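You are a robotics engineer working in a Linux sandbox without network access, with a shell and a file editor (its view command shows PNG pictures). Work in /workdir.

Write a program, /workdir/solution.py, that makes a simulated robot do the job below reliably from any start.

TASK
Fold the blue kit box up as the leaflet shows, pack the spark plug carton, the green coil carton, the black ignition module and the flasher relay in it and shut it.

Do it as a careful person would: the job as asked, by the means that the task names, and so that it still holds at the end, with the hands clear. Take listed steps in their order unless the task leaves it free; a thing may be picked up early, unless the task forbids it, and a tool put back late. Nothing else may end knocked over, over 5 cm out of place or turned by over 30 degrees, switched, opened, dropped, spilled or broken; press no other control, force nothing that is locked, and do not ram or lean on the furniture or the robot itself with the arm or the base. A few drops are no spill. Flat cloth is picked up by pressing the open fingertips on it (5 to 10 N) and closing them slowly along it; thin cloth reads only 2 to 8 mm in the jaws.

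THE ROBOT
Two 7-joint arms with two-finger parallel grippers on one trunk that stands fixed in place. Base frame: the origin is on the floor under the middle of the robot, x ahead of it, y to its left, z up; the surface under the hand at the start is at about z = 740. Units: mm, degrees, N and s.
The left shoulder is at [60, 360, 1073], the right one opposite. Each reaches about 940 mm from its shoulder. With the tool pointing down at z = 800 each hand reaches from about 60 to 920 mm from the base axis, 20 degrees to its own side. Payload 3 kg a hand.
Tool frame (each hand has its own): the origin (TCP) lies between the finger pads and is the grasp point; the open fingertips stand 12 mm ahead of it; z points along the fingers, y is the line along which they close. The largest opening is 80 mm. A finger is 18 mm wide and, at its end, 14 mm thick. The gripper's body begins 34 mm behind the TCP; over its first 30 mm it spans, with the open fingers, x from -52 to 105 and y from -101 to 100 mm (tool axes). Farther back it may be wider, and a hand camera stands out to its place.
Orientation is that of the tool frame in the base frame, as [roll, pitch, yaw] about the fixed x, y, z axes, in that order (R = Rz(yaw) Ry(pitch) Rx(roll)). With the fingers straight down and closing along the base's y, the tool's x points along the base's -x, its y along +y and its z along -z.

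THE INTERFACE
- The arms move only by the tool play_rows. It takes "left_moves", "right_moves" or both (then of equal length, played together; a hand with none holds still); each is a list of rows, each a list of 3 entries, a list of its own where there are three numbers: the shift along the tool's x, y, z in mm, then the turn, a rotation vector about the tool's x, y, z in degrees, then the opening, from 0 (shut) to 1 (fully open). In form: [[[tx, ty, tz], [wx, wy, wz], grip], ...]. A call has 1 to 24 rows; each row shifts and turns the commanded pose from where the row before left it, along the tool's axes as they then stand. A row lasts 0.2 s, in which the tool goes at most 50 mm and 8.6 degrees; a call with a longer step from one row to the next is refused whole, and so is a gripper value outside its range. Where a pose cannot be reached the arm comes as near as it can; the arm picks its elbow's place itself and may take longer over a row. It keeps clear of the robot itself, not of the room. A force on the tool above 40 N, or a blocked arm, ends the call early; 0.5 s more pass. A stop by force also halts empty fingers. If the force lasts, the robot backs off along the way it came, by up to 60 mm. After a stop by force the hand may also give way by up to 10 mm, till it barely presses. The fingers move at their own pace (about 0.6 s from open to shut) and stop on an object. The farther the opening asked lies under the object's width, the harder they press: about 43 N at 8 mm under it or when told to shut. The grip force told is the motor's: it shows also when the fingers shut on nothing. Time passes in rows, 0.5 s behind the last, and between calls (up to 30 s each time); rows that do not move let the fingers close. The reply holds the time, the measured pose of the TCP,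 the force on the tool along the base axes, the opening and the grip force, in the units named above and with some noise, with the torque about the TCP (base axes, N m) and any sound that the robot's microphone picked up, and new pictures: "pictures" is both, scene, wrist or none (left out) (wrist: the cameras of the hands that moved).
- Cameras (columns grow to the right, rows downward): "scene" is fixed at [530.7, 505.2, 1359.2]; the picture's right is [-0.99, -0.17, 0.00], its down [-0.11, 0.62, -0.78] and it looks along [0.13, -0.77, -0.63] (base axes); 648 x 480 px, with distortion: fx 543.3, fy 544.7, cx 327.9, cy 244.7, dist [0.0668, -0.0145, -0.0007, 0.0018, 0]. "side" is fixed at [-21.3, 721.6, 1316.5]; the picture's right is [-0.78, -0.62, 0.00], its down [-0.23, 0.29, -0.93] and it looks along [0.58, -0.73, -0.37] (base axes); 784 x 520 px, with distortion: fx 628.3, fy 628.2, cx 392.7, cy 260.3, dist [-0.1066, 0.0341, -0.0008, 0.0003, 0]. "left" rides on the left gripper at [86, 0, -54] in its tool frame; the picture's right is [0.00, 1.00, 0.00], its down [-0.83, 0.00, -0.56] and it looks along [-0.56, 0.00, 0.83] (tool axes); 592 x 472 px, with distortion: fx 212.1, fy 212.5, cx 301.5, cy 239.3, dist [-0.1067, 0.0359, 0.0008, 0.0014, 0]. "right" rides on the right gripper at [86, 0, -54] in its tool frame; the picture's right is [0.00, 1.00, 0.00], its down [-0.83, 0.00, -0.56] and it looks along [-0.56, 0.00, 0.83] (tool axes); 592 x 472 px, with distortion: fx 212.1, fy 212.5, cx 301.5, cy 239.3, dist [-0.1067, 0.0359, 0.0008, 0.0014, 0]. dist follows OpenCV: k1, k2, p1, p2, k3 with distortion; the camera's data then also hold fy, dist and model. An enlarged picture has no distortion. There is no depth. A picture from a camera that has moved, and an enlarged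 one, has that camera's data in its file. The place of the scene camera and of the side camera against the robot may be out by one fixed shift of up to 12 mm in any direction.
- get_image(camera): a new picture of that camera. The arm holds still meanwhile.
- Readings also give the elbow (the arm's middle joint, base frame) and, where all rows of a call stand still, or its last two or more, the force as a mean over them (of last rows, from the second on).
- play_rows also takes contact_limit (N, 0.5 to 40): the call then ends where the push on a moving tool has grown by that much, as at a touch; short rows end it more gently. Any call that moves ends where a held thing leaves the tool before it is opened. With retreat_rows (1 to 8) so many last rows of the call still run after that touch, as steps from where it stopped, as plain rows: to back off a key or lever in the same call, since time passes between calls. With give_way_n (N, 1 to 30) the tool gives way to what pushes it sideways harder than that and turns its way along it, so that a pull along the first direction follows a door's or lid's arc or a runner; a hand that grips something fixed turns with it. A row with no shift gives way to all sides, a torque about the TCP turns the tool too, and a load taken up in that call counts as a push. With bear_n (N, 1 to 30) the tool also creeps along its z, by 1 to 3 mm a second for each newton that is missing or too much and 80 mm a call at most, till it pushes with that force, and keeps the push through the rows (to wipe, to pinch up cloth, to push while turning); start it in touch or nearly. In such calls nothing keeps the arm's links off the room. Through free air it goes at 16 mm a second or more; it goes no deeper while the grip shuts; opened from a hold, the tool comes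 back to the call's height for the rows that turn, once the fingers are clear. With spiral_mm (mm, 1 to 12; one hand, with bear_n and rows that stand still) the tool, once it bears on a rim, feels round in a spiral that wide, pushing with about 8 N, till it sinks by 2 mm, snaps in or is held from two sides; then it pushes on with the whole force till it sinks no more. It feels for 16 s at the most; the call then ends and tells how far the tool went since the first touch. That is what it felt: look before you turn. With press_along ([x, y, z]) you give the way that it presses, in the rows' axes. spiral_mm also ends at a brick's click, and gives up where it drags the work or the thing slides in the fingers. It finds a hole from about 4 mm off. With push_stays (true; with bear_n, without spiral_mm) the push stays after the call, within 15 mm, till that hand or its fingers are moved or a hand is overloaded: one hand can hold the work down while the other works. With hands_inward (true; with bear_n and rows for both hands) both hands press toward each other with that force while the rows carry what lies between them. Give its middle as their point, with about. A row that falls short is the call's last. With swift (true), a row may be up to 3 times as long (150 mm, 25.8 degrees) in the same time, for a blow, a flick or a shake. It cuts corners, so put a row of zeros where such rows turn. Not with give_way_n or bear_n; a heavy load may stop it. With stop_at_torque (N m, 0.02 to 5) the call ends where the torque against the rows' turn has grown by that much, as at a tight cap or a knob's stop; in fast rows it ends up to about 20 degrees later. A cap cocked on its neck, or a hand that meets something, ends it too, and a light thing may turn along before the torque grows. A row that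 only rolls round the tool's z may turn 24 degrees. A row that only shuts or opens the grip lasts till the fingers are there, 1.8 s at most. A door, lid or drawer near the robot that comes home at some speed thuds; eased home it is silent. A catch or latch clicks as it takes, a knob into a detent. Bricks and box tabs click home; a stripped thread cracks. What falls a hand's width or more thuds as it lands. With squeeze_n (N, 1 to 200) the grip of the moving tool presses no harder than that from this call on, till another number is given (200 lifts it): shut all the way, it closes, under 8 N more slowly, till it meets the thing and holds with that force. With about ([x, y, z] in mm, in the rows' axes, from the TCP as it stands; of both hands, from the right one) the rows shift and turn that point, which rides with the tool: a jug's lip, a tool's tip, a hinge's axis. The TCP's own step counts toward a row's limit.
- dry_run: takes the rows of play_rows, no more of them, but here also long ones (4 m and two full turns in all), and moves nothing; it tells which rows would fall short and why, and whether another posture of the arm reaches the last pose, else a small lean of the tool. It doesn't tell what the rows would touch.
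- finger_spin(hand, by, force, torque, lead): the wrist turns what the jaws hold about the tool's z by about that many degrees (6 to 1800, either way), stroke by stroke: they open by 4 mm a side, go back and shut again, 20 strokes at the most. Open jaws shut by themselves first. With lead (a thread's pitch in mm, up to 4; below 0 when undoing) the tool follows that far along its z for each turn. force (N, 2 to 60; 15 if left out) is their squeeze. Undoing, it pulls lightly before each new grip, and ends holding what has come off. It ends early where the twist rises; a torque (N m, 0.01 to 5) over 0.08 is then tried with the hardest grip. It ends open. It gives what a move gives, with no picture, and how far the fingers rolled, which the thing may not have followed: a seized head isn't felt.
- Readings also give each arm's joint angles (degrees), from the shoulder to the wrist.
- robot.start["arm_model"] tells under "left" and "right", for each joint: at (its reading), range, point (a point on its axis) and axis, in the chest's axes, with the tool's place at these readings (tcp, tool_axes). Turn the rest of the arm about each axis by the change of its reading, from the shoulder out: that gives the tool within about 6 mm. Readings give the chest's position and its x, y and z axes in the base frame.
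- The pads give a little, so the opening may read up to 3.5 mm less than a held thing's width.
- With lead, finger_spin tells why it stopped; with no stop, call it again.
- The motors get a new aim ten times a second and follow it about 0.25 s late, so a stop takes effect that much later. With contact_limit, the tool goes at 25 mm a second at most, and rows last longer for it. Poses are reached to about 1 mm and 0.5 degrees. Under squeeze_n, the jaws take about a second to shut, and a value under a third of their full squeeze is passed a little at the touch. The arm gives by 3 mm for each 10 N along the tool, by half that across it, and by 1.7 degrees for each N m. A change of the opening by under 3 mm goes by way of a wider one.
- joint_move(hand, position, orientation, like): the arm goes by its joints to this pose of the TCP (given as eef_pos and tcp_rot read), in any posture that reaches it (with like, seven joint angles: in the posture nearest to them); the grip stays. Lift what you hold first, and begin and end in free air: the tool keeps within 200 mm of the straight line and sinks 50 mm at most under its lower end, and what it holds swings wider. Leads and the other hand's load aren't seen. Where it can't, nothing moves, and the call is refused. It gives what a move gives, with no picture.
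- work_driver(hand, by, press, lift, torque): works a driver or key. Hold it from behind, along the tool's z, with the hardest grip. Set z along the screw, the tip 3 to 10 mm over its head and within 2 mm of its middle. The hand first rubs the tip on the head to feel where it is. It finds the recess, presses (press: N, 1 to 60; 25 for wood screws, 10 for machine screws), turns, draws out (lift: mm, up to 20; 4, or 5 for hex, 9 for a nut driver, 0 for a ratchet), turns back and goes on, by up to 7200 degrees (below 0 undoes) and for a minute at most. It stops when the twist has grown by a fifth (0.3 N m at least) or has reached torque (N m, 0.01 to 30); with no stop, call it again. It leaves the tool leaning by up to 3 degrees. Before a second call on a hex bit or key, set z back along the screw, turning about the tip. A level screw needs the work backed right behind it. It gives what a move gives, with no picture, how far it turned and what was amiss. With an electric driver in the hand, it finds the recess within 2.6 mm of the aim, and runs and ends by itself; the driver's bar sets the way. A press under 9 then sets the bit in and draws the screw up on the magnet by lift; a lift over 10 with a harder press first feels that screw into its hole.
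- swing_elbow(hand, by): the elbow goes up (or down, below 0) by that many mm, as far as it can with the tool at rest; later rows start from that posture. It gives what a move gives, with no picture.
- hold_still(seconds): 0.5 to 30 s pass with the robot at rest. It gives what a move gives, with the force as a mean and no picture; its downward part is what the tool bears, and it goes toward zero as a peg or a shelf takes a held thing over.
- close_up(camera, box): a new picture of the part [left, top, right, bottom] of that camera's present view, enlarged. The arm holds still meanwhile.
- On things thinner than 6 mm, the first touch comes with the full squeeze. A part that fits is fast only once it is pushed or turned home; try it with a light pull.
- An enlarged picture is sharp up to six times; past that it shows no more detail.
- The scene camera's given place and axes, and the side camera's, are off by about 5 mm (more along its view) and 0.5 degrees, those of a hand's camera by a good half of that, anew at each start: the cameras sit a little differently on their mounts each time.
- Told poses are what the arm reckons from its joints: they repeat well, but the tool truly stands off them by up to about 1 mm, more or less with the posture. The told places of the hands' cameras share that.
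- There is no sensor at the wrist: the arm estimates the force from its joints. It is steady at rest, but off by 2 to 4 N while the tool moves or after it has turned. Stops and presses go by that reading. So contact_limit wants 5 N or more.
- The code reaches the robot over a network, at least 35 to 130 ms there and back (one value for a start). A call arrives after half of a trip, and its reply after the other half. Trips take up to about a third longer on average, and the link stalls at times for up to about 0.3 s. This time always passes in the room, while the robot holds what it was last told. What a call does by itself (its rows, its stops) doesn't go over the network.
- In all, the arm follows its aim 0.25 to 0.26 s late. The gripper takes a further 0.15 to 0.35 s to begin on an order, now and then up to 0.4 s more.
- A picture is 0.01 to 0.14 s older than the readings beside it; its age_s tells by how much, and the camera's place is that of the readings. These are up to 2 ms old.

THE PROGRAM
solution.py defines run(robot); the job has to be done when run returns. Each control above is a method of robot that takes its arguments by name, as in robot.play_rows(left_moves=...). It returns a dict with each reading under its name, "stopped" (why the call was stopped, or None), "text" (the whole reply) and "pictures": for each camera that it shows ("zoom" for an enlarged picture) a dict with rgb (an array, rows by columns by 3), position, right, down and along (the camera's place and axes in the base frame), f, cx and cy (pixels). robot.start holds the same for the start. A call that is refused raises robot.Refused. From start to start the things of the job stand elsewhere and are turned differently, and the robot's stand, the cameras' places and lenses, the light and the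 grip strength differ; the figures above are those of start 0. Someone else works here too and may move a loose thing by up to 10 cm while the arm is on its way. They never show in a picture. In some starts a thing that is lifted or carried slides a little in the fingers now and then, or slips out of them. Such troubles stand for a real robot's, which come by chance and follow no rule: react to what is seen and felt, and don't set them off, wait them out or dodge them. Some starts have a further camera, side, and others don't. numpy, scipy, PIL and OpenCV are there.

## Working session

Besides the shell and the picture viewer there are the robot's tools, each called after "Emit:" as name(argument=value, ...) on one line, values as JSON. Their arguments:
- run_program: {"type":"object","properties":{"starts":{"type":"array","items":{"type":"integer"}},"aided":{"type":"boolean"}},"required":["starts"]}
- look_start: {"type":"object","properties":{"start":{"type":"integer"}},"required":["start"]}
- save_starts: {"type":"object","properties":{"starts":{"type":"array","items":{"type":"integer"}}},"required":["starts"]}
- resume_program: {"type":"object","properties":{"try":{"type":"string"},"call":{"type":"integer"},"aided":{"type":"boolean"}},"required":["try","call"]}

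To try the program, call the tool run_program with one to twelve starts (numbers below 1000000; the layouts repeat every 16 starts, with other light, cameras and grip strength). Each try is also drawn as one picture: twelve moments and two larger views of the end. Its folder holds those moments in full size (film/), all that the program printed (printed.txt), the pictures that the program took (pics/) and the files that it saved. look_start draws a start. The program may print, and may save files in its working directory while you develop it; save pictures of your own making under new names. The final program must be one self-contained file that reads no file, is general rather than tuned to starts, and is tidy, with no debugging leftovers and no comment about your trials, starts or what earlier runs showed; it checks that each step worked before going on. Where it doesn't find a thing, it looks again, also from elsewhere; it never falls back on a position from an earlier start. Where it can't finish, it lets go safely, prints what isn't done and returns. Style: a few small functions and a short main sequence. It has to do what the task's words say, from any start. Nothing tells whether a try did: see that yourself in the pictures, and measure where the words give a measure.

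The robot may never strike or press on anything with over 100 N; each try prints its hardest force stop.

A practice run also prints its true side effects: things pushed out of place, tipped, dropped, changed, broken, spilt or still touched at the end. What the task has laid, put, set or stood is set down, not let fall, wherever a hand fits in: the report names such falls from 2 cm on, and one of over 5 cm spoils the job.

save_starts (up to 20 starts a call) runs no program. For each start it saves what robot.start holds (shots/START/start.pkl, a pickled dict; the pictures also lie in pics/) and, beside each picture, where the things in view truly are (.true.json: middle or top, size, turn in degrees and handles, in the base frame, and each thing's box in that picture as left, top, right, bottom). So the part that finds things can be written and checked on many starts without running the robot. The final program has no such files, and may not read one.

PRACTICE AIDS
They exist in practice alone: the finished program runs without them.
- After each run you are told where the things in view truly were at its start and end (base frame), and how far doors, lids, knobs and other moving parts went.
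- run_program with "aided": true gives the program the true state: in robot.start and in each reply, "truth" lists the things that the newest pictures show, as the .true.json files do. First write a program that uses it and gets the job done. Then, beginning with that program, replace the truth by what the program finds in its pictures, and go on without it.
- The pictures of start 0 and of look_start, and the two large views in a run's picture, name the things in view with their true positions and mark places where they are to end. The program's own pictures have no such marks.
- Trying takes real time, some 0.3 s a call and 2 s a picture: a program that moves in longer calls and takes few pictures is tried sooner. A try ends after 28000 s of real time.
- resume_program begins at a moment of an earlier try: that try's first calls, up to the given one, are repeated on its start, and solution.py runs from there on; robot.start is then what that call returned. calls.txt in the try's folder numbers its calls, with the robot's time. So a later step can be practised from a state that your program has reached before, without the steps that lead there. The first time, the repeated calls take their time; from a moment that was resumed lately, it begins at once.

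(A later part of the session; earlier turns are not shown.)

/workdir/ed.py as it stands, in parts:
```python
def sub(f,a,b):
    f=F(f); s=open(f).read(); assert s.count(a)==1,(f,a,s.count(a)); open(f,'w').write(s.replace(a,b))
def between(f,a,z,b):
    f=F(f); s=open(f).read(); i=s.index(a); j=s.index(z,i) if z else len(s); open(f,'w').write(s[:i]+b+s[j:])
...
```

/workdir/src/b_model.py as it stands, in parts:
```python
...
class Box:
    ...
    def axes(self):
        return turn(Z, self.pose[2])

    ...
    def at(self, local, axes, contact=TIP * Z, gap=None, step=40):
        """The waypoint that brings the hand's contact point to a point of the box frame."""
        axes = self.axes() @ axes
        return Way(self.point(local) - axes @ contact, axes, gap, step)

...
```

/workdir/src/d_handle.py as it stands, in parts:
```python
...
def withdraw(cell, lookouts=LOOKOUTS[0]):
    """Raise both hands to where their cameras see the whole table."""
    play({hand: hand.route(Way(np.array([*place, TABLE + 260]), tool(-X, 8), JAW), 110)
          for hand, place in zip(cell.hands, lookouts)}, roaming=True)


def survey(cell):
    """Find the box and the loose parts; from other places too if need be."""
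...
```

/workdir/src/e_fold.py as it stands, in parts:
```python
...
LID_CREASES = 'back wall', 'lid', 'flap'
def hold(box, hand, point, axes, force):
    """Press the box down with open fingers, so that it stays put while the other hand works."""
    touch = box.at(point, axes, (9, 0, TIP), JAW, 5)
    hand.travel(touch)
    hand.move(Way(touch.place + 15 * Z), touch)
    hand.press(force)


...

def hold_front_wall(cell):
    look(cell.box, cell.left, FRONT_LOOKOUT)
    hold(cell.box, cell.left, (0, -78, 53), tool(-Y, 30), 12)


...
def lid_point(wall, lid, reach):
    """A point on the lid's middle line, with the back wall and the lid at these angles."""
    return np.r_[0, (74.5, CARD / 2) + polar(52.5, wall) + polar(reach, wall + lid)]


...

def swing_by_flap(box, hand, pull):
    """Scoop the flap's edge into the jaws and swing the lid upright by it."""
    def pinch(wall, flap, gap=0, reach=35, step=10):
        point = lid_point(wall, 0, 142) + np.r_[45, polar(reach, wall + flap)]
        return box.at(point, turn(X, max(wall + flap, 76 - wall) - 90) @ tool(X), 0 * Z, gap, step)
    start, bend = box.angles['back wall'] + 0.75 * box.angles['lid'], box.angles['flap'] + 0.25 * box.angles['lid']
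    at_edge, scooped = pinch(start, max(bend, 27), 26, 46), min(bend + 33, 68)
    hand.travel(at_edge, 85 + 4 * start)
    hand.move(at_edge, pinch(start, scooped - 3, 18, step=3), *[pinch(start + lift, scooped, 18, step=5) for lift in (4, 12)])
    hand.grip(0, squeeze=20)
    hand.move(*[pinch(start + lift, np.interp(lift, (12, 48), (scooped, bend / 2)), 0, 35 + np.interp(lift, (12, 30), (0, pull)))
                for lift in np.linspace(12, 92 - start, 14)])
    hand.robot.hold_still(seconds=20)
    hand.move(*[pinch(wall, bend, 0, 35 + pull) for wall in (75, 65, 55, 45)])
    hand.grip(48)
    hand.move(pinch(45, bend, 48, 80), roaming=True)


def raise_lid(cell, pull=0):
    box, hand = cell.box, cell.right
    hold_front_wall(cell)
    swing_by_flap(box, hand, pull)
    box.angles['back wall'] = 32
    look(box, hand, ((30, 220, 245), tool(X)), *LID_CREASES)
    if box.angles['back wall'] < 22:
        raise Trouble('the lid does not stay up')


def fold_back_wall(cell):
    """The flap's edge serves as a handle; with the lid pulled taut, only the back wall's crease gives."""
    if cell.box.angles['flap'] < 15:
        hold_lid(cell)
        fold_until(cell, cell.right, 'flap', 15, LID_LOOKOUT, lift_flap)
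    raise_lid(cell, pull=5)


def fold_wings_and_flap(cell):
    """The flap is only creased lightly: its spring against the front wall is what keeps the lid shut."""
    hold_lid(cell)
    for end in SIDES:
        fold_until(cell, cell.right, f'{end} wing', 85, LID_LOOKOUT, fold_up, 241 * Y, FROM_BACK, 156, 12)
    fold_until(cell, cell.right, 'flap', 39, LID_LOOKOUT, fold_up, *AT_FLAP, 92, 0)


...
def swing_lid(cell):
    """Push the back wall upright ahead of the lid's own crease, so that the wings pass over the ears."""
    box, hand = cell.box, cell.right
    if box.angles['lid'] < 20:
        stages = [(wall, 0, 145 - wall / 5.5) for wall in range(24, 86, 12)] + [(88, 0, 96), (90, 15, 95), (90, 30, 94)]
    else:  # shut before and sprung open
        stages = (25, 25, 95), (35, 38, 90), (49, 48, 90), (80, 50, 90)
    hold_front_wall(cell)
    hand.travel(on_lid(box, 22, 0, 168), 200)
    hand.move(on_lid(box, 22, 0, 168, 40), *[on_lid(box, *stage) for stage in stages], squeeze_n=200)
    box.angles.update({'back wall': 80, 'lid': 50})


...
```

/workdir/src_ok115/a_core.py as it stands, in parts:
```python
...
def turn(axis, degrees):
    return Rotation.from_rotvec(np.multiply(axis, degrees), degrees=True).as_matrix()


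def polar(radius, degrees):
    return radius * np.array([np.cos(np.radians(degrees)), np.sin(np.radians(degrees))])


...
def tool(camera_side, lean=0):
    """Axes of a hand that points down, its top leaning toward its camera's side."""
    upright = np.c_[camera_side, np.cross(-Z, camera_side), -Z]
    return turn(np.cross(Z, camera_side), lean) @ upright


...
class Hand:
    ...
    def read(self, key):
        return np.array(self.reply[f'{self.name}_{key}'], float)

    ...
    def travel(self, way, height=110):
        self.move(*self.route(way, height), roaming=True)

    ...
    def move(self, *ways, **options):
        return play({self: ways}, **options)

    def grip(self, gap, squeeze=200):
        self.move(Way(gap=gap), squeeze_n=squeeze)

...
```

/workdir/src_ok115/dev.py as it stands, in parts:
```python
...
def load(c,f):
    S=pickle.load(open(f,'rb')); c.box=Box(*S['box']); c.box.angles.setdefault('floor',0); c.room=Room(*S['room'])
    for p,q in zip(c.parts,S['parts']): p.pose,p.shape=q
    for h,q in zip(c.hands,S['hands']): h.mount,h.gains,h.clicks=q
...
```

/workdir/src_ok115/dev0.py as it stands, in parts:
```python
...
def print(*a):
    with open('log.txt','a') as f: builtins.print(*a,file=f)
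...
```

```bash
cd /workdir && rm -rf src_ok122 && cp -r src src_ok122; ./ls_ 122; for s in 206 207 210 217; do echo == $s; sed -n '/STEP 6/,$p' runs/122_start$s/log.txt | grep -v drift | sed -E 's/ (FW|WT|IW|NS|NFE|FS|FFE)=[0-9\/]*//g' | grep -E 'STEP|box r |F\[|TROUBLE|END' | grep -v 'BW=0' | cut -c1-170; sort -k5 -n runs/122_start$s/arms.txt | head -1 | cut -c1-40;  sort -k2 -n runs/122_start$s/arms.txt | head -1 | cut -c1-40; done
```

```text
== 122_start206 0:#0 1:#76 2:#148 3:#226 4:#287 5:#378 6:#422 7:#528 8:#614 9:#647 10:#796 END #860 t=1444 real 1446 clicks 2 picks 6
  TROUBLE #486 the lid does not stay up [fold_back_wall, raise_lid]
  TROUBLE #706 the coil carton is not properly in the jaws [pack, relocate, g, pick]
BW=86 lid=93/93 flap=63/87 NWG=92/91 FWG=92 
== 122_start207 0:#0 1:#110 2:#182 3:#251 4:#309 5:#400 6:#445 7:#512 8:#600 9:#634 10:#795 END #853 t=1425 real 1430 clicks 2 picks 7
  TROUBLE #702 the coil carton is not properly in the jaws [pack, relocate, g, pick]
BW=87 lid=94/92 flap=64/87 NWG=92/90 FWG=93 
== 122_start210 0:#0 1:#165 2:#237 3:#291 4:#352 5:#443 6:#486 7:#551 8:#637 9:#671 10:#805 END #860 t=1386 real 1411 clicks 2 picks 8
BW=89 lid=91/92 flap=64/87 NWG=93/90 FWG=93 
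== 122_start217 0:#0 1:#110 2:#182 3:#254 4:#313 5:#405 6:#448 7:#512 8:#598 9:#631 10:#754 END #810 t=1283 real 1340 clicks 2 picks 7
BW=87 lid=93/93 flap=60/87 NWG=91/89 FWG=92 
== 206
STEP 6 fold_back_wall #422 t=680 real 714
  #447 t=713 box r [ 596.7 -113.3  179.4] err [-0.3  1.7  0.4] NBE=88/91 FBE=93/92
  #458 t=732 box r [ 597.9 -114.   179.3] err [-0.1  1.   0.3] flap=23/22 NBE=88/91 FBE=93/92
  #486 t=801 box r [ 598.4 -113.6  178.9] err [-0.6  2.4 -0.1] BW=21 lid=20 flap=18/19 NBE=88/91 FBE=93/92
  TROUBLE #486 the lid does not stay up [('fold_back_wall', 1179), ('raise_lid', 1171)]
  #528 t=887 box r [ 598.1 -124.2  179. ] err [-0.9 -3.2  0. ] BW=38 lid=9 flap=17/18 NBE=88/90 FBE=93/92
STEP 7 fold_wings_and_flap #528 t=887 real 935
STEP 8 raise_lid #614 t=1045 real 1095
  #647 t=1126 box r [ 598.7 -127.7  179.3] err [-0.3  2.3  0.3] BW=36 flap=42/38 NBE=88/90 NWG=92 FBE=93/92 FWG=92
STEP 9 pack #647 t=1126 real 1179
  TROUBLE #706 the coil carton is not properly in the jaws [('pack', 1195), ('relocate', 849), ('g', 1370), ('pick', 724)]
STEP 10 shut_lid #796 t=1328 real 1349
  #860 t=1444 box r [ 601.9 -124.4  179.5] err [1.9 2.6 0.5] BW=86 lid=93/93 flap=63/87 NBE=88/90 NWG=92/91 FBE=93 FWG=92
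END #860 t=1444 real 1446
1 386 plate/plate door 44 p [583 198 999
344 16 hand/hand door 217 p [612 -49 777
== 207
STEP 6 fold_back_wall #445 t=717 real 748
  #472 t=753 box r [ 595.  -113.9  178.7] err [ 0.   0.1 -0.3] NBE=90/92 FBE=94/90
    #476 t=762 None [] r [ 560.  -439.7  754.7] F[ -1.4 -12.2   4.4] w0.0
    #477 t=765 None [] r [ 560.2 -424.   787.9] F[-4.5 -9.6  8. ] w0.0
  #483 t=772 box r [ 595.6 -114.2  178.6] err [-0.4 -0.2 -0.4] flap=21/21 NBE=90/92 FBE=94/90
  #512 t=845 box r [ 595.6 -114.8  178.5] err [ 0.6  0.2 -0.5] BW=35 flap=22/21 NBE=90/92 FBE=94/90
STEP 7 fold_wings_and_flap #512 t=845 real 884
  #556 t=910 box r [ 596.2 -115.9  178.5] err [ 0.2  0.1 -0.5] flap=22/21 NBE=90/92 FBE=94/90
  #569 t=948 box r [ 596.9 -116.4  178.9] err [-0.1  0.6 -0.1] flap=22/21 NBE=90/92 NWG=92/91 FBE=94/90
  #572 t=950 box r [ 596.6 -116.4  178.9] err [-0.4  0.6 -0.1] flap=22/21 NBE=90/92 NWG=92/91 FBE=94/90
  #583 t=985 box r [ 597.4 -116.9  178.4] err [-0.6  0.1 -0.6] flap=22/21 NBE=90/92 NWG=92/91 FBE=94/90 FWG=93/92
  #586 t=988 box r [ 597.5 -116.8  178.3] err [-0.5  0.2 -0.7] flap=21/21 NBE=90/92 NWG=92/91 FBE=94/90 FWG=93/92
  #600 t=1012 box r [ 598.1 -116.2  178.3] err [ 0.1  0.8 -0.7] flap=50/50 NBE=90/92 NWG=92/90 FBE=94/90 FWG=93/92
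STEP 8 raise_lid #600 t=1012 real 1054
  #634 t=1092 box r [ 595.8 -118.5  178.3] err [-0.2  0.5  0.3] BW=37 flap=47/47 NBE=90/92 NWG=92 FBE=94/90 FWG=93
STEP 9 pack #634 t=1092 real 1143
  TROUBLE #702 the coil carton is not properly in the jaws [('pack', 1195), ('relocate', 849), ('g', 1370), ('pick', 724)]
STEP 10 shut_lid #795 t=1311 real 1328
  #853 t=1425 box r [ 596.3 -115.8  178.6] err [-0.7  1.2 -0.4] BW=87 lid=94/92 flap=64/87 NBE=90/90 NWG=92/90 FBE=94 FWG=93
END #853 t=1425 real 1430
1 387 plate/plate door 43 p [582 199 999
365 17 hand/hand door 217 p [611 -48 777
== 210
STEP 6 fold_back_wall #486 t=733 real 763
  #511 t=770 box r [ 599.3 -101.4  181.1] err [ 0.3 -0.4  0.1] NBE=90/92 FBE=91/90
  #522 t=789 box r [ 599.5 -101.9  181.1] err [ 0.5 -0.9  0.1] flap=21/21 NBE=90/92 FBE=91/90
  #551 t=860 box r [ 601.9 -102.   181. ] err [0.9 2.  0. ] BW=39 flap=9/21 NBE=90/92 FBE=91/90
STEP 7 fold_wings_and_flap #551 t=860 real 911
    #611 t=968 None [] r [ 746.4 -340.4  754.9] F[19.3 -6.3 -1.2] w0.0
STEP 8 raise_lid #637 t=1022 real 1073
  #671 t=1103 box r [ 603.4 -105.7  180.9] err [ 1.4  0.3 -0.1] BW=38 flap=45/45 NBE=90/92 NWG=93 FBE=91/90 FWG=93
STEP 9 pack #671 t=1103 real 1160
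STEP 10 shut_lid #805 t=1278 real 1311
  #860 t=1386 box r [ 602.1 -105.5  180.2] err [-0.9 -2.5 -0.8] BW=89 lid=91/92 flap=64/87 NBE=90/90 NWG=93/90 FBE=91 FWG=93
END #860 t=1386 real 1411
1 388 plate/plate door 43 p [ 582  200 1
409 18 hand/hand door 218 p [614 -35 779
== 217
STEP 6 fold_back_wall #448 t=682 real 728
  #473 t=714 box r [ 596.1 -112.6  180.9] err [ 0.1 -1.6 -0.1] NBE=89/91 FBE=90/90
  #484 t=732 box r [ 596.6 -113.1  180.8] err [ 0.6 -2.1 -0.2] flap=21/20 NBE=89/91 FBE=90/90
  #512 t=800 box r [ 596.7 -112.4  180.9] err [ 0.7 -0.4 -0.1] BW=35 flap=20/21 NBE=89/91 FBE=90/90
STEP 7 fold_wings_and_flap #512 t=800 real 857
  #554 t=855 box r [ 597.6 -115.   180.8] err [ 0.6 -2.  -0.2] flap=20/21 NBE=89/91 FBE=90/90
  #567 t=891 box r [ 598.2 -114.8  181.5] err [ 0.2 -0.8 -0.5] flap=20/21 NBE=89/91 NWG=91/90 FBE=90/90
  #570 t=894 box r [ 598.5 -114.6  181.4] err [ 0.5 -0.6 -0.6] flap=20/21 NBE=89/91 NWG=91/90 FBE=90/90
  #581 t=929 box r [ 599.3 -115.2  180.6] err [ 0.3 -1.2 -0.4] flap=20/21 NBE=89/91 NWG=91/90 FBE=90/90 FWG=92/91
  #584 t=931 box r [ 599.1 -115.1  180.6] err [ 0.1 -1.1 -0.4] flap=21/21 NBE=89/91 NWG=91/90 FBE=90/90 FWG=92/91
  #598 t=953 box r [ 599.1 -115.3  180.7] err [ 0.1 -1.3 -0.3] flap=50/49 NBE=89/91 NWG=91/90 FBE=90/90 FWG=92/91
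STEP 8 raise_lid #598 t=953 real 1019
  #631 t=1027 box r [ 599.2 -119.7  180.7] err [ 0.2  0.3 -0.3] BW=38 flap=45/44 NBE=89/90 NWG=91 FBE=90/89 FWG=92
STEP 9 pack #631 t=1027 real 1109
STEP 10 shut_lid #754 t=1179 real 1239
  #810 t=1283 box r [ 598.8 -116.4  180.7] err [-0.2 -1.4 -0.3] BW=87 lid=93/93 flap=60/87 NBE=89/90 NWG=91/89 FBE=90 FWG=92
END #810 t=1283 real 1340
1 386 plate/plate door 44 p [ 582  199 1
371 17 hand/hand door 228 p [611 -45 778
```

View /workdir/runs/122_start206/film.png

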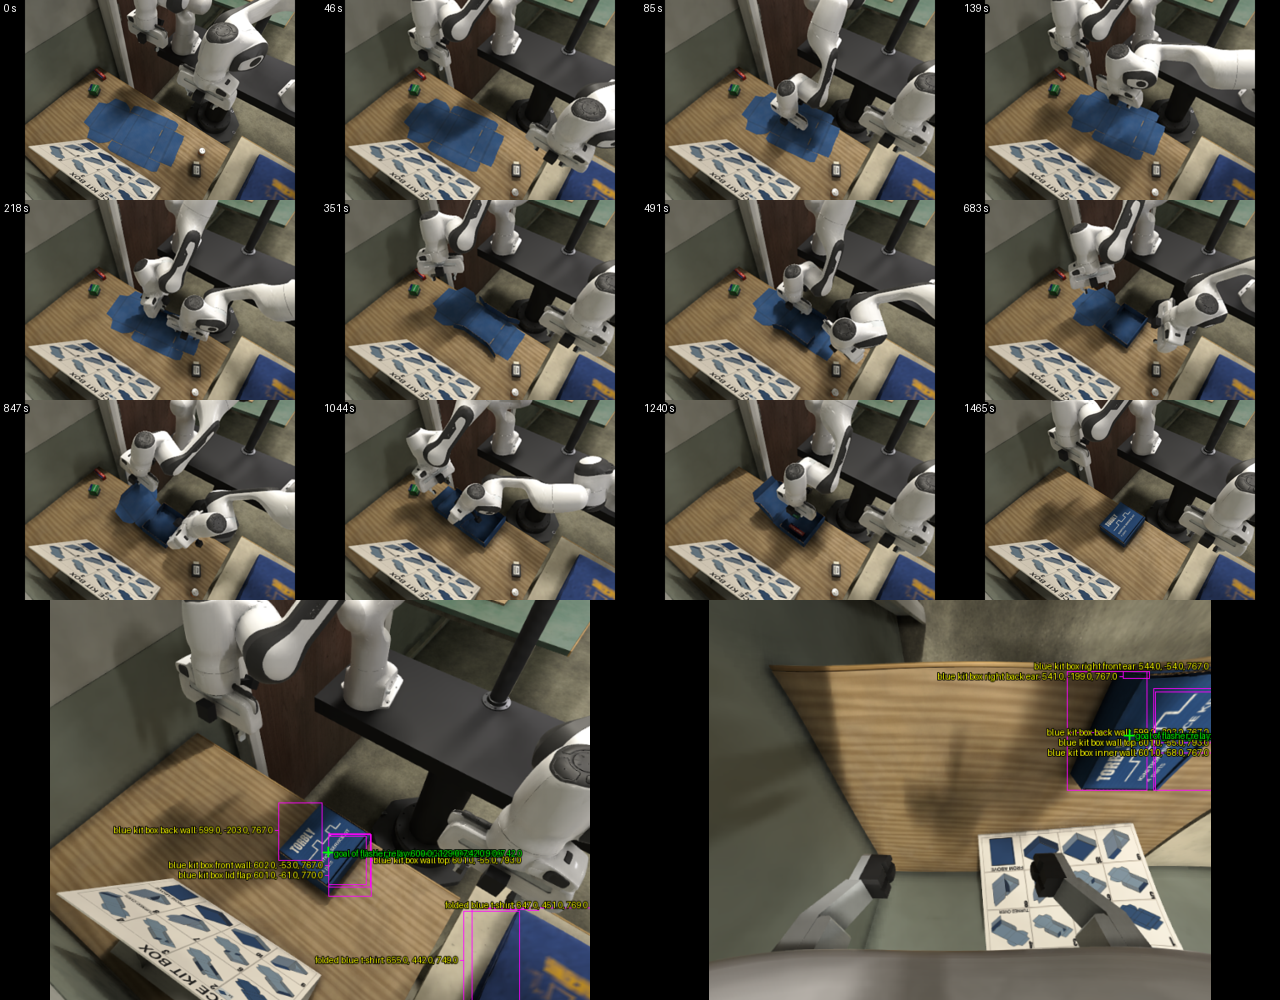

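```bash
cd /workdir && F='s/ (FW|WT|IW|NS|NFE|FS|FFE|NBE|FBE|NWG|FWG)=[0-9\/]*//g'; sed -n '/STEP 6/,/STEP 10/p' runs/122_start206/log.txt | grep -v drift | sed -E "$F" | cut -c1-170; echo; sed -n '/STEP 9/,/STEP 10/p' runs/122_start207/log.txt | grep -v drift | sed -E "$F" | cut -c1-170 | head -22; for s in 207 210 217; do sed -n '/STEP 6/,/STEP 9/p' runs/122_start$s/log.txt | grep 'box l ' | sed -E "$F"; done
```

```text
STEP 6 fold_back_wall #422 t=680 real 714
  #435 t=695 box lr [ 597.6 -115.5  178.8] err [ 1.6 -0.5 -0.2]
  #435 parts coil[658 -555 22]e[3 2 -2] flasher[773 160 3]e[1 0 0] ignition[684 119 30]*e[-2 1 -1] spark[556 -626 82]e[3 -1 0]
  #447 t=713 box r [ 596.7 -113.3  179.4] err [-0.3  1.7  0.4]
  #458 t=732 box r [ 597.9 -114.   179.3] err [-0.1  1.   0.3] flap=23/22
  #464 t=740 box l [ 598.6 -115.1  178.9] err [ 0.6 -0.1 -0.1] flap=23/22
  #486 t=801 box r [ 598.4 -113.6  178.9] err [-0.6  2.4 -0.1] BW=21 lid=20 flap=18/19
  TROUBLE #486 the lid does not stay up [('fold_back_wall', 1179), ('raise_lid', 1171)]
  #499 t=817 box lr [ 599.2 -116.5  178.7] err [ 1.2 -0.5 -0.3] BW=21/21 lid=20/20 flap=18/19
  #499 parts coil[658 -555 24]e[2 2 1] flasher[773 159 22]e[1 -1 4] ignition[684 119 32]*e[-2 1 1] spark[556 -625 82]e[3 0 0]
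  #508 t=829 box l [ 598.8 -116.4  178.9] err [ 0.8 -0.4 -0.1] BW=21 lid=20/20 flap=18/19
  #528 t=887 box r [ 598.1 -124.2  179. ] err [-0.9 -3.2  0. ] BW=38 lid=9 flap=17/18
STEP 7 fold_wings_and_flap #528 t=887 real 935
  #541 t=902 box lr [ 600.4 -122.6  178.4] err [ 1.4 -1.6 -0.6] BW=38/23 lid=9/19 flap=17/18
  #541 parts coil[658 -554 24]e[3 3 0] flasher[776 160 0]e[4 0 -4] ignition[682 120 33]*e[-4 3 3] spark[557 -625 82]e[4 0 0]
  #551 t=916 box l [ 599.3 -121.9  178.8] err [ 0.3 -0.9 -0.2] BW=38 lid=9/19 flap=17/18
  #573 t=949 box r [ 598.9 -119.5  179.3] err [-1.1  2.5  0.3] BW=0/4 flap=17/17
  #586 t=985 box r [ 599.5 -119.6  179.7] err [-0.5  2.4  0.7] BW=0/4 flap=17/17
  #589 t=988 box r [ 599.6 -119.8  179.6] err [-0.4  2.2  0.6] BW=0/4 flap=17/17
  #600 t=1023 box r [ 600.  -121.2  179.2] err [-1.   1.8  0.2] BW=0/4 flap=17/17
  #603 t=1025 box r [ 599.8 -121.4  179.2] err [-1.2  1.6  0.2] BW=0/4 flap=18/17
  #614 t=1045 box r [ 600.3 -119.8  179.2] err [-0.7  3.2  0.2] BW=0/4 flap=49/49
STEP 8 raise_lid #614 t=1045 real 1095
  #622 t=1057 box lr [ 600.9 -122.7  178.9] err [ 0.9 -1.7 -0.1] BW=0/4 lid=0/4 flap=49/49
  #622 parts coil[658 -555 22]e[2 2 -2] flasher[776 160 15]e[4 0 -4] ignition[682 119 33]*e[-4 1 3] spark[556 -625 82]e[3 0 0]
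  #632 t=1072 box l [ 600.7 -122.2  179.1] err [ 0.7 -1.2  0.1] flap=49/49
  #647 t=1126 box r [ 598.7 -127.7  179.3] err [-0.3  2.3  0.3] BW=36 flap=42/38
STEP 9 pack #647 t=1126 real 1179
  #660 t=1142 box lr [ 599.9 -131.2  178.3] err [ 0.9 -1.2 -0.7] BW=36/28 lid=0/10 flap=42/38
  #660 parts coil[658 -555 24]e[2 2 0] flasher[773 160 7]e[1 0 4] ignition[682 120 31]*e[-4 2 0] spark[556 -625 82]e[3 0 0]
  #667 parts spark[552 -624 81]e[-1 0 -1]
  #672 pick spark plug carton right [ 552.4 -624.8  762. ] roll -99 lean 0 w 23.5
  #685 put spark plug carton [ 638.8 -132.3  763.5]
  #692 t=1186 box lr [ 599.6 -130.8  178.3] err [ 0.6 -0.8 -0.7] BW=36/28 lid=0/10 flap=42/38
  #692 parts coil[658 -555 22]e[3 2 -2] flasher[774 160 22]e[2 0 4] ignition[683 120 33]*e[-3 2 3]
  #700 parts coil[657 -555 26]e[1 2 2]
  #706 pick coil carton right [ 657. -555.  774.] roll 26 lean -0 w 69.4
  TROUBLE #706 the coil carton is not properly in the jaws [('pack', 1195), ('relocate', 849), ('g', 1370), ('pick', 724)]
  #713 t=1212 box lr [ 599.6 -130.8  178.3] err [ 0.6 -0.8 -0.7] BW=36/28 lid=0/10 flap=42/38
  #713 parts coil[597 -478 30]e[3 1 0] flasher[771 160 0]e[0 0 -4] ignition[684 120 33]*e[-2 2 3]
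  #718 parts coil[595 -477 30]e[1 2 0]
  #726 pick coil carton right [ 595.4 -477.5  774. ] roll -60 lean 0 w 43.7
  #735 put coil carton [ 591.5 -169.6  775.5]
  #742 t=1254 box lr [ 599.8 -130.7  178.3] err [ 0.8 -0.7 -0.7] BW=36/28 lid=0/10 flap=42/38
  #742 parts flasher[773 161 21]e[1 2 2] ignition[682 120 33]*e[-4 2 3]
  #747 parts ignition[687 117 30]e[2 0 -1]
  #752 pick ignition module left [687.5 117.8 762. ] roll 30 lean 0 w 37.5
  #761 put ignition module [ 585.6 -104.2  763.5]
  #766 t=1286 box lr [ 599.5 -130.7  178.4] err [ 0.5 -0.7 -0.6] BW=36/28 lid=0/10 flap=42/38
  #766 parts flasher[773 160 22]e[1 0 4]
  #772 parts flasher[771 160 -11]e[0 0 0]
  #777 pick flasher relay left [771.5 160.  762. ] roll -26 lean -0 w 30.0
  #785 put flasher relay [ 547.1 -143.3  763.5]
  #789 t=1318 box lr [ 599.  -130.6  178.7] err [ 0.  -0.6 -0.3] BW=36/28 lid=0/10 flap=42/38
  #789 parts 
STEP 10 shut_lid #796 t=1328 real 1349

STEP 9 pack #634 t=1092 real 1143
  #648 t=1109 box lr [ 596.6 -121.3  178. ] err [ 0.6 -2.3 -0. ] BW=37/36 flap=47/47
  #648 parts ignition[584 189 0]e[3 0 0] flasher[683 184 -9]e[0 0 -7] coil[768 -530 0]e[-1 0 -1] spark[646 -560 -5]e[-1 -1 0]
  #659 t=1127 box lr [ 596.5 -120.5  177.9] err [ 0.5 -1.5 -0.1] BW=37/36 flap=47/47
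  #659 parts ignition[584 190 3]e[2 0 3] flasher[683 185 6]e[0 0 -7] coil[769 -530 0]e[0 0 0] spark[645 -512 -7]e[-2 -2 -2]
  #664 parts spark[646 -509 -6]e[-1 1 0]
  #669 pick spark plug carton right [ 646.4 -509.9  762. ] roll -6 lean -0 w 23.4
  #678 put spark plug carton [ 635.5 -121.9  763.5]
  #685 t=1165 box lr [ 596.5 -122.   178. ] err [ 0.5 -3.   0. ] BW=37/36 flap=47/47
  #685 parts ignition[584 189 3]e[2 0 3] flasher[685 183 -1]e[2 -2 0] coil[768 -530 0]e[-2 0 0]
  #696 parts coil[771 -530 0]e[1 0 0]
  #702 pick coil carton right [ 771. -530.  774.] roll -90 lean 0 w 68.9
  TROUBLE #702 the coil carton is not properly in the jaws [('pack', 1195), ('relocate', 849), ('g', 1370), ('pick', 724)]
  #713 t=1199 box lr [ 596.6 -120.7  178. ] err [ 0.6 -1.7 -0. ] BW=37/36 flap=47/47
  #713 parts ignition[585 190 3]e[3 0 3] flasher[683 184 7]e[0 -1 -6] coil[767 -464 2]e[1 -1 2]
  #719 parts coil[765 -462 0]e[0 1 0]
  #724 pick coil carton right [ 765.9 -462.4  774. ] roll 0 lean -0 w 43.7
  #734 put coil carton [ 588.3 -159.5  775.5]
  #741 t=1239 box lr [ 596.8 -121.5  178. ] err [ 0.8 -2.5 -0. ] BW=37/36 flap=47/47
  #741 parts flasher[683 184 0]e[0 -1 2] ignition[585 189 1]e[3 0 0]
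  #746 parts ignition[585 189 2]e[3 0 1]
  #751 pick ignition module left [585.  189.9 762. ] roll 2 lean 0 w 37.4
  #490 t=782 box l [ 595.9 -114.7  179.2] err [-0.1 -0.7  0.2] flap=21/21
  #534 t=874 box l [ 595.4 -116.1  178.9] err [ 0.4 -1.1 -0.1] BW=35 flap=22/21
  #618 t=1036 box l [ 596.2 -116.2  178.8] err [ 0.2 -1.2 -0.2] flap=50/50
  #529 t=798 box l [ 598.6 -100.3  181. ] err [-0.4  0.7 -0. ] flap=21/21
  #573 t=890 box l [ 599.1 -102.5  181. ] err [-0.9  0.5  0. ] BW=39 flap=9/21
  #656 t=1048 box l [ 600.6 -102.6  180.8] err [-0.4  0.4 -0.2] flap=49/49
  #491 t=739 box l [ 596.7 -110.4  181.1] err [0.7 0.6 0.1] flap=21/20
  #534 t=826 box l [ 596.7 -111.7  181. ] err [0.7 0.3 0. ] BW=35 flap=20/21
  #616 t=975 box l [ 598.6 -112.2  180.7] err [ 0.6  0.8 -0.3] flap=50/49
```

```bash
cd /workdir && sed -n '462,468p' runs/122_start206/calls.txt | cut -c1-120; cat > x3.py <<'E'
def an2(c,tag):
    p=tp(c,('right','left','scene')); T=SPY.fresh; h=c.right
    print(tag,'#%d'%SPY.n,p,[T.get(n,{}).get('now') for n in LID_CREASES],'floor z',T.get('blue kit box',{}).get('centre',[0]*3)[2],'ear z',T.get('near back ear',{}).get('centre',[0]*3)[2],'flap-tcp',(np.array(T['flap']['centre'])-h.read('eef_pos'))@h.axes if 'flap' in T else None,'F',h.read('ft_force'),'L',c.left.read('ft_force'),'w',h.read('width'))
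def exp(c):
    load(c,'/workdir/runs/122_start206/state6.pkl'); box,hand=c.box,c.right
    box.pose=np.array([598.6,-115.1,178.9]); box.angles['flap']=23
    hold(box, c.left, (0, -78, 53), tool(-Y, 30), 12); pull=5
    def pinch(wall, flap, gap=0, reach=35, step=10):
        point = lid_point(wall, 0, 142) + np.r_[45, polar(reach, wall + flap)]
        return box.at(point, turn(X, max(wall + flap, 76 - wall) - 90) @ tool(X), 0*Z, gap, step)
    start, bend = 0,23
    at_edge, scooped = pinch(start, max(bend, 27), 26, 46), min(bend + 33, 68)
    hand.travel(at_edge, 85 + 4 * start)
    hand.move(at_edge, pinch(start, scooped - 3, 18, step=3), *[pinch(start + lift, scooped, 18, step=5) for lift in (4, 12)]); an2(c,'scooped')
    hand.grip(0, squeeze=20); an2(c,'pinched')
    for lift in (18,24,30,36,48,60,75,92):
        hand.move(pinch(start + lift, np.interp(lift, (12, 48), (scooped, bend / 2)), 0, 35 + np.interp(lift, (12, 30), (0, pull)))); an2(c,lift)
E
./mx x3.py
```

```text
462 739.7 s play_rows
463 740.5 s play_rows
464 740.6 s get_image
465 742.3 s play_rows
466 743.9 s play_rows
467 745.2 s play_rows
468 747.0 s play_rows
```

Emit:
resume_program(try="122_start206", call=464, aided=true)

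```text
start 206: the program ran to its end; ended at 772 s after 47 calls; force stops 0; side effects: kit box front is still touched; kit box roll is still touched; kit box flap is still touched; picture: runs/123_start206/film.png
truly, at the start (base frame, mm): blue kit box middle [697.0, -172.0, 741.0], turned -169.0 degrees; spark plug carton middle [553.0, -625.0, 752.0], turned 82.0 degrees; blue kit box inside top [697.0, -173.0, 742.0], turned -169.0 degrees; green coil carton middle [656.0, -557.0, 762.0], turned 24.0 degrees; black ignition module middle [686.0, 118.0, 751.0], turned -149.0 degrees; flasher relay middle [606.0, 99.0, 760.0], turned -37.0 degrees; blue kit box right front ear middle [567.0, -94.0, 741.0], turned to -0.0 degrees (shut 90.0, open 0.0); blue kit box inner wall middle [666.0, -18.0, 741.0], turned to -0.0 degrees (shut 90.0, open 0.0); blue kit box wall top middle [672.0, -45.0, 741.0], turned to -0.0 degrees (shut 90.0, open 0.0); blue kit box right back ear middle [606.0, -291.0, 741.0], turned to 0.0 degrees (shut 90.0, open 0.0); blue kit box front wall middle [677.0, -73.0, 741.0], turned to -0.0 degrees (shut 90.0, open 0.0); blue kit box right lid wing middle [635.0, -389.0, 741.0], turned to 0.0 degrees (shut 90.0, open 0.0); blue kit box right side middle [587.0, -193.0, 741.0], turned to -0.0 degrees (shut 90.0, open 0.0); blue kit box left front ear middle [787.0, -51.0, 741.0], turned to -0.0 degrees (shut 90.0, open 0.0); blue kit box back wall middle [716.0, -270.0, 741.0], turned to -0.0 degrees (shut 90.0, open 0.0); blue kit box lid middle [735.0, -366.0, 741.0], turned to 0.0 degrees (shut 90.0, open 0.0)
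truly, at the end (base frame, mm): blue kit box middle [597.0, -119.0, 745.0], turned 178.0 degrees; spark plug carton middle [553.0, -625.0, 752.0], turned 82.0 degrees; blue kit box inside top [597.0, -120.0, 746.0], turned 178.0 degrees; green coil carton middle [656.0, -557.0, 762.0], turned 24.0 degrees; black ignition module middle [686.0, 118.0, 751.0], turned -149.0 degrees; flasher relay middle [772.0, 160.0, 760.0], turned -11.0 degrees; blue kit box wall top middle [600.0, -44.0, 793.0], turned to 92.0 degrees (shut 90.0, open 0.0); blue kit box front wall middle [600.0, -43.0, 767.0], turned to 89.5 degrees (shut 90.0, open 0.0); blue kit box inner wall middle [599.0, -48.0, 767.0], turned to 87.2 degrees (shut 90.0, open 0.0); blue kit box lid flap middle [595.0, -177.0, 964.0], turned to 8.0 degrees (shut 90.0, open 0.0); blue kit box left front ear middle [657.0, -47.0, 767.0], turned to 89.6 degrees (shut 90.0, open 0.0); blue kit box right front ear middle [543.0, -43.0, 767.0], turned to 89.6 degrees (shut 90.0, open 0.0); blue kit box lid middle [595.0, -190.0, 872.0], turned to 9.2 degrees (shut 90.0, open 0.0); blue kit box right lid wing middle [492.0, -186.0, 876.0], turned to 0.5 degrees (shut 90.0, open 0.0); blue kit box left side middle [683.0, -120.0, 771.0], turned to 89.4 degrees (shut 90.0, open 0.0); blue kit box right side middle [511.0, -115.0, 771.0], turned to 89.4 degrees (shut 90.0, open 0.0)
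truly, parts that move: blue kit box right front ear turns from 90 (shut) to 0 (open) degrees: -0 at the start, -43.4 to 154.2 on the way, 89.6 at the end; blue kit box inner wall turns from 90 (shut) to 0 (open) degrees: -0 at the start, -0 to 108.7 on the way, 87.2 at the end; blue kit box wall top turns from 90 (shut) to 0 (open) degrees: -0 at the start, -0.4 to 102.3 on the way, 92 at the end; blue kit box right back ear turns from 90 (shut) to 0 (open) degrees: 0 at the start, -43.3 to 152.3 on the way, 90.7 at the end; blue kit box front wall turns from 90 (shut) to 0 (open) degrees: -0 at the start, -0 to 90.5 on the way, 89.5 at the end; blue kit box right lid wing turns from 90 (shut) to 0 (open) degrees: 0 at the start, 0 to 0.5 on the way, 0.5 at the end; blue kit box right side turns from 90 (shut) to 0 (open) degrees: -0 at the start, -0.7 to 153.3 on the way, 89.4 at the end; blue kit box left front ear turns from 90 (shut) to 0 (open) degrees: -0 at the start, -41.5 to 154 on the way, 89.6 at the end
```

```bash
cd /workdir && cat runs/123*/log.txt | cut -c1-200
```

```text
scooped #11 [ 599. -113.  179.] [None, 7.7, 43.3] floor z 741.0 ear z 0 flap-tcp [-43.4  -3.6  18.2] F [-0.2 -1.7 -0.8] L [-5.2  4.2 12.5] w 17.8
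pinched #15 [ 598. -117.  179.] [None, 6.8, 53.5] floor z 743.0 ear z 0 flap-tcp [-43.2  -0.9   8.9] F [ 1.8  0.9 -0.9] L [-5.2  4.2 12.5] w 1.6
18 #19 [ 598. -117.  179.] [None, 7.8, 46.9] floor z 745.0 ear z 0 flap-tcp [-43.8  -0.8   9.2] F [ 1.7  1.2 -1.6] L [-5.2  4.2 12.5] w 1.6
24 #23 [ 598. -118.  179.] [None, 9.6, 39.5] floor z 746.0 ear z 0 flap-tcp [-43.8  -0.4   9.2] F [ 1.9  0.3 -2.5] L [-5.2  4.2 12.5] w 1.6
30 #27 [ 598. -118.  179.] [None, 12.2, 32.2] floor z 748.0 ear z 0 flap-tcp [-43.4  -0.3   9.5] F [ 1.5  0.4 -1.6] L [-5.2  4.2 12.5] w 1.6
36 #31 [ 598. -119.  179.] [None, 14.4, 24.5] floor z 747.0 ear z 0 flap-tcp [-43.5  -0.4   9. ] F [ 1.6 -2.1 -2.5] L [-5.2  4.2 12.5] w 1.6
48 #35 [ 598. -119.  179.] [None, 14.0, 9.3] floor z 746.0 ear z 0 flap-tcp [-43.5  -1.2   9.5] F [ 1.1 -1.9 -2. ] L [-5.2  4.2 12.5] w 1.6
60 #39 [ 598. -119.  178.] [None, 12.5, 8.6] floor z 745.0 ear z 0 flap-tcp [-43.8  -0.9   9.5] F [ 0.7 -0.7 -0.9] L [-5.2  4.2 12.5] w 1.6
75 #43 [ 597. -119.  178.] [None, 10.7, 8.0] floor z 745.0 ear z 0 flap-tcp [-44.6   0.2   9.5] F [ 0.3 -1.5  0.3] L [-5.2  4.2 12.5] w 1.9
92 #47 [ 597. -119.  178.] [None, 9.2, 8.0] floor z 745.0 ear z 0 flap-tcp [-43.7  -0.6   9.5] F [ 0.6 -1.1  0.7] L [-5.2  4.2 12.5] w 1.9
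```

```bash
cd /workdir && sed -i 's/tool(-Y, 30), 12); pull=5/tool(-Y, 30), 25); pull=5/' x3.py && cat >> x3.py <<'E'
    hand.move(*[pinch(wall, bend, 0, 35 + pull) for wall in (75, 65, 55, 45)]); an2(c,45)
    hand.grip(48)
    hand.move(pinch(45, bend, 48, 80), roaming=True); an2(c,'free')
    SPY.verbose=True; withdraw(c); SPY.verbose=False; survey(c)
E
./mx x3.py
```

```text
(no output)
```

Emit:
resume_program(try="122_start206", call=464, aided=true)

```text
start 206: the program ran to its end; ended at 795 s after 69 calls; force stops 0; side effects: none; picture: runs/124_start206/film.png
truly, at the start (base frame, mm): blue kit box middle [697.0, -172.0, 741.0], turned -169.0 degrees; spark plug carton middle [553.0, -625.0, 752.0], turned 82.0 degrees; blue kit box inside top [697.0, -173.0, 742.0], turned -169.0 degrees; green coil carton middle [656.0, -557.0, 762.0], turned 24.0 degrees; black ignition module middle [686.0, 118.0, 751.0], turned -149.0 degrees; flasher relay middle [606.0, 99.0, 760.0], turned -37.0 degrees; blue kit box right front ear middle [567.0, -94.0, 741.0], turned to -0.0 degrees (shut 90.0, open 0.0); blue kit box inner wall middle [666.0, -18.0, 741.0], turned to -0.0 degrees (shut 90.0, open 0.0); blue kit box wall top middle [672.0, -45.0, 741.0], turned to -0.0 degrees (shut 90.0, open 0.0); blue kit box right back ear middle [606.0, -291.0, 741.0], turned to 0.0 degrees (shut 90.0, open 0.0); blue kit box front wall middle [677.0, -73.0, 741.0], turned to -0.0 degrees (shut 90.0, open 0.0); blue kit box right lid wing middle [635.0, -389.0, 741.0], turned to 0.0 degrees (shut 90.0, open 0.0); blue kit box right side middle [587.0, -193.0, 741.0], turned to -0.0 degrees (shut 90.0, open 0.0); blue kit box left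 front ear middle [787.0, -51.0, 741.0], turned to -0.0 degrees (shut 90.0, open 0.0); blue kit box back wall middle [716.0, -270.0, 741.0], turned to -0.0 degrees (shut 90.0, open 0.0); blue kit box lid middle [735.0, -366.0, 741.0], turned to 0.0 degrees (shut 90.0, open 0.0)
truly, at the end (base frame, mm): blue kit box middle [598.0, -116.0, 741.0], turned 179.0 degrees; spark plug carton middle [553.0, -625.0, 752.0], turned 82.0 degrees; blue kit box inside top [598.0, -117.0, 742.0], turned 179.0 degrees; green coil carton middle [656.0, -557.0, 762.0], turned 24.0 degrees; black ignition module middle [686.0, 118.0, 751.0], turned -149.0 degrees; flasher relay middle [772.0, 160.0, 760.0], turned -11.0 degrees; blue kit box lid flap middle [592.0, -373.0, 852.0], turned to 19.6 degrees (shut 90.0, open 0.0); blue kit box lid middle [594.0, -299.0, 797.0], turned to 11.1 degrees (shut 90.0, open 0.0); blue kit box right lid wing middle [491.0, -300.0, 799.0], turned to 0.4 degrees (shut 90.0, open 0.0); blue kit box left lid wing middle [696.0, -305.0, 799.0], turned to 0.3 degrees (shut 90.0, open 0.0); blue kit box wall top middle [599.0, -43.0, 793.0], turned to 92.0 degrees (shut 90.0, open 0.0); blue kit box back wall middle [596.0, -215.0, 750.0], turned to 20.8 degrees (shut 90.0, open 0.0); blue kit box right back ear middle [538.0, -186.0, 767.0], turned to 90.7 degrees (shut 90.0, open 0.0); blue kit box front wall middle [600.0, -41.0, 767.0], turned to 89.5 degrees (shut 90.0, open 0.0); blue kit box left back ear middle [655.0, -188.0, 767.0], turned to 92.2 degrees (shut 90.0, open 0.0); blue kit box right front ear middle [543.0, -42.0, 767.0], turned to 89.6 degrees (shut 90.0, open 0.0)
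truly, parts that move: blue kit box right front ear turns from 90 (shut) to 0 (open) degrees: -0 at the start, -0 to 89.6 on the way, 89.6 at the end; blue kit box inner wall turns from 90 (shut) to 0 (open) degrees: -0 at the start, -0 to 87.2 on the way, 87.2 at the end; blue kit box wall top turns from 90 (shut) to 0 (open) degrees: -0 at the start, -0 to 92 on the way, 92 at the end; blue kit box right back ear turns from 90 (shut) to 0 (open) degrees: 0 at the start, 0 to 90.7 on the way, 90.7 at the end; blue kit box front wall turns from 90 (shut) to 0 (open) degrees: -0 at the start, -0 to 90.5 on the way, 89.5 at the end; blue kit box right lid wing turns from 90 (shut) to 0 (open) degrees: 0 at the start, 0 to 0.5 on the way, 0.4 at the end; blue kit box right side turns from 90 (shut) to 0 (open) degrees: -0 at the start, -0 to 89.5 on the way, 89.4 at the end; blue kit box left front ear turns from 90 (shut) to 0 (open) degrees: -0 at the start, -0 to 90.6 on the way, 90.5 at the end
```

```bash
cd /workdir && cat runs/124*/log.txt | cut -c1-200
```

```text
scooped #11 [ 599. -114.  179.] [None, 7.7, 48.7] floor z 741.0 ear z 0 flap-tcp [-43.7  -5.6  22.5] F [-1.  -1.6 -0.9] L [-5.9  4.5 24.4] w 17.8
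pinched #15 [ 599. -114.  179.] [None, 8.5, 57.8] floor z 741.0 ear z 0 flap-tcp [-43.6  -1.   22.8] F [ 1.6 -4.2 -0.6] L [-5.9  4.5 24.4] w 1.4
18 #19 [ 599. -113.  179.] [None, 11.6, 49.3] floor z 741.0 ear z 0 flap-tcp [-43.4  -0.6  22.7] F [ 0.4 -3.2 -0.7] L [-5.9  4.5 24.4] w 1.4
24 #23 [ 599. -114.  179.] [None, 15.6, 40.3] floor z 741.0 ear z 767.0 flap-tcp [-43.5  -1.3  23.1] F [ 0.9 -3.2 -0.4] L [-5.9  4.5 24.4] w 1.4
30 #27 [ 599. -114.  178.] [None, 18.3, 31.3] floor z 741.0 ear z 768.0 flap-tcp [-43.7  -1.6  22.3] F [ 1.4 -0.3 -1.6] L [-5.9  4.5 24.4] w 1.4
36 #31 [ 599. -114.  179.] [None, 19.6, 23.6] floor z 741.0 ear z 767.0 flap-tcp [-44.2  -1.   22.7] F [ 1.9 -2.7 -2.3] L [-5.9  4.5 24.4] w 1.4
48 #35 [ 599. -114.  178.] [None, 23.4, 8.1] floor z 741.0 ear z 767.0 flap-tcp [-44.1  -1.3  22.7] F [ 2.9 -1.6 -1.7] L [-5.9  4.5 24.4] w 1.4
60 #39 [ 599. -114.  178.] [None, 26.7, 6.8] floor z 741.0 ear z 767.0 flap-tcp [-44.3  -0.9  23. ] F [ 2.6 -1.2 -0.9] L [-5.9  4.5 24.4] w 1.4
75 #43 [ 598. -114.  178.] [None, 28.0, 6.1] floor z 741.0 ear z 767.0 flap-tcp [-43.8  -1.6  23.3] F [-0.9 -1.6  1. ] L [-5.9  4.5 24.4] w 1.4
92 #47 [ 598. -115.  178.] [None, 29.9, 5.8] floor z 741.0 ear z 767.0 flap-tcp [-43.6  -1.7  23. ] F [ 4.4 -0.8  1.2] L [-5.9  4.5 24.4] w 1.4
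45 #51 [ 599. -115.  178.] [None, 25.3, 18.0] floor z 741.0 ear z 767.0 flap-tcp [-44.3  -0.9  23.2] F [-0.9 -2.3 -0.6] L [-5.9  4.5 24.4] w 1.4
free #58 [ 599. -116.  178.] [None, 11.3, 19.6] floor z 741.0 ear z 768.0 flap-tcp [-42.7 -49.5  85. ] F [ 0.3 -1.6 -2.6] L [-5.9  4.5 24.4] w 47.5
    #59 t=785 None [] l [594.1  40.8 888.1] F[-2.9  1.2  2.7] w79.7 r [ 583.1 -420.9  999.3] F[-1.2 -0.3 -0.2] w79.7
    drift #59 l [ 0.6 -0.1 11.9]
    #60 t=787 None [] l [584.5 160.1 964.2] F[-1.9 -0.5  0.5] w79.7 r [ 583.2 -420.8  999.4] F[-0.1 -0.2  0. ] w79.7
    #61 t=788 None []
    #62 t=789 None []
    #63 t=790 None []
    #64 t=791 None []
    #65 t=792 None [] l [ 582.8  200.2 1000.1] F[-1.9 -0.6  0.2] w79.7 r [ 583.2 -420.9  999.4] F[-0.2  0.6 -0.6] w79.7
    #66 t=793 None []
  #69 t=794 box lr [ 598.5 -116.9  178.4] err [ 0.5 -0.9 -0.6] FW=86/90 WT=90/92 IW=90/87 BW=0/21 lid=29/11 flap=41/20 NS=89 NFE=90/90 NBE=95/91 NWG=38/0 FS=92 FFE=87 FBE=94/92 FWG=41/0
  #69 parts coil[658 -555 22]e[3 2 -2] flasher[771 160 7]e[0 0 4] ignition[681 118 37]*e[-5 0 6] spark[556 -625 82]e[3 0 0]
```

```bash
cd /workdir && cat > e1.py <<'E'
from ed import *
between('e','def swing_by_flap(','def raise_lid(','''def swing_by_flap(box, hand, pull):
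    """Scoop the flap's edge into the jaws and swing the lid upright by it."""
    def pinch(wall, flap, gap=0, reach=44, step=10):
        point = lid_point(wall, 0, 142) + np.r_[45, polar(reach, wall + flap)]
        return box.at(point, turn(X, max(wall + flap, 76 - wall) - 90) @ tool(X), 0 * Z, gap, step)
    start, bend = box.angles['back wall'] + 0.75 * box.angles['lid'], max(27, box.angles['flap'] + 0.25 * box.angles['lid'])
    at_edge, scooped = pinch(start, bend, 26, 46), min(bend + 27, 68)
    hand.travel(at_edge, 85 + 4 * start)
    hand.move(at_edge, pinch(start, bend + 4, 18, 39, 3), pinch(start, scooped - 1, 18, 42, 3),
              *[pinch(start + lift, scooped, 18, step=5) for lift in (4, 12)])
    hand.grip(0, squeeze=25)
    hand.move(*[pinch(start + lift, np.interp(lift, (12, 48), (scooped, scooped - 43)), 0, 44 + np.interp(lift, (12, 30), (0, pull)))
                for lift in np.linspace(12, 92 - start, 14)])
    hand.robot.hold_still(seconds=20)
    hand.move(*[pinch(wall, bend - 5, 0, 44 + pull) for wall in (75, 65, 55, 45)])
    hand.grip(48)
    hand.move(pinch(45, bend - 5, 48, 80), roaming=True)


''')
sub('e','''def hold_front_wall(cell):''','''def hold_front_wall(cell, force=12):''')
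sub('e','tool(-Y, 30), 12)','tool(-Y, 30), force)')
sub('e','''    hold_front_wall(cell)
    swing_by_flap''','''    hold_front_wall(cell, 22)
    swing_by_flap''')
sub('e','pull=5','pull=7')
sub('e',"if box.angles['lid'] < 20:","if box.angles['lid'] < 30:")
E
python3 e1.py
cat >> src/dev.py <<'E'
_sw=swing_by_flap
def swing_by_flap(box,h,pull):
    def hs(**k):
        for cam in ('right','left','scene'): SPY.get_image(camera=cam)
        T=SPY.fresh; print('  upright #%d'%SPY.n,T.get('blue kit box',{}).get('centre'),[T.get(n,{}).get('now') for n in LID_CREASES],'reach',22.5+(np.array(T['flap']['centre'])-h.read('eef_pos'))@h.axes[:,2] if 'flap' in T else None,'F',h.read('ft_force'),'w',h.read('width'))
        del SPY.hold_still; return SPY.hold_still(**k)
    SPY.hold_still=hs
    try: _sw(box,h,pull)
    finally: SPY.__dict__.pop('hold_still',None)
E
cat > x3.py <<'E'
def exp(c):
    load(c,'/workdir/runs/122_start206/state6.pkl'); box,hand=c.box,c.right
    box.pose=np.array([598.6,-115.1,178.9]); box.angles['flap']=23
    fold_back_wall(c); survey(c); fold_wings_and_flap(c); survey(c); raise_lid(c); survey(c)
E
./mx x3.py
```

```text
(no output)
```

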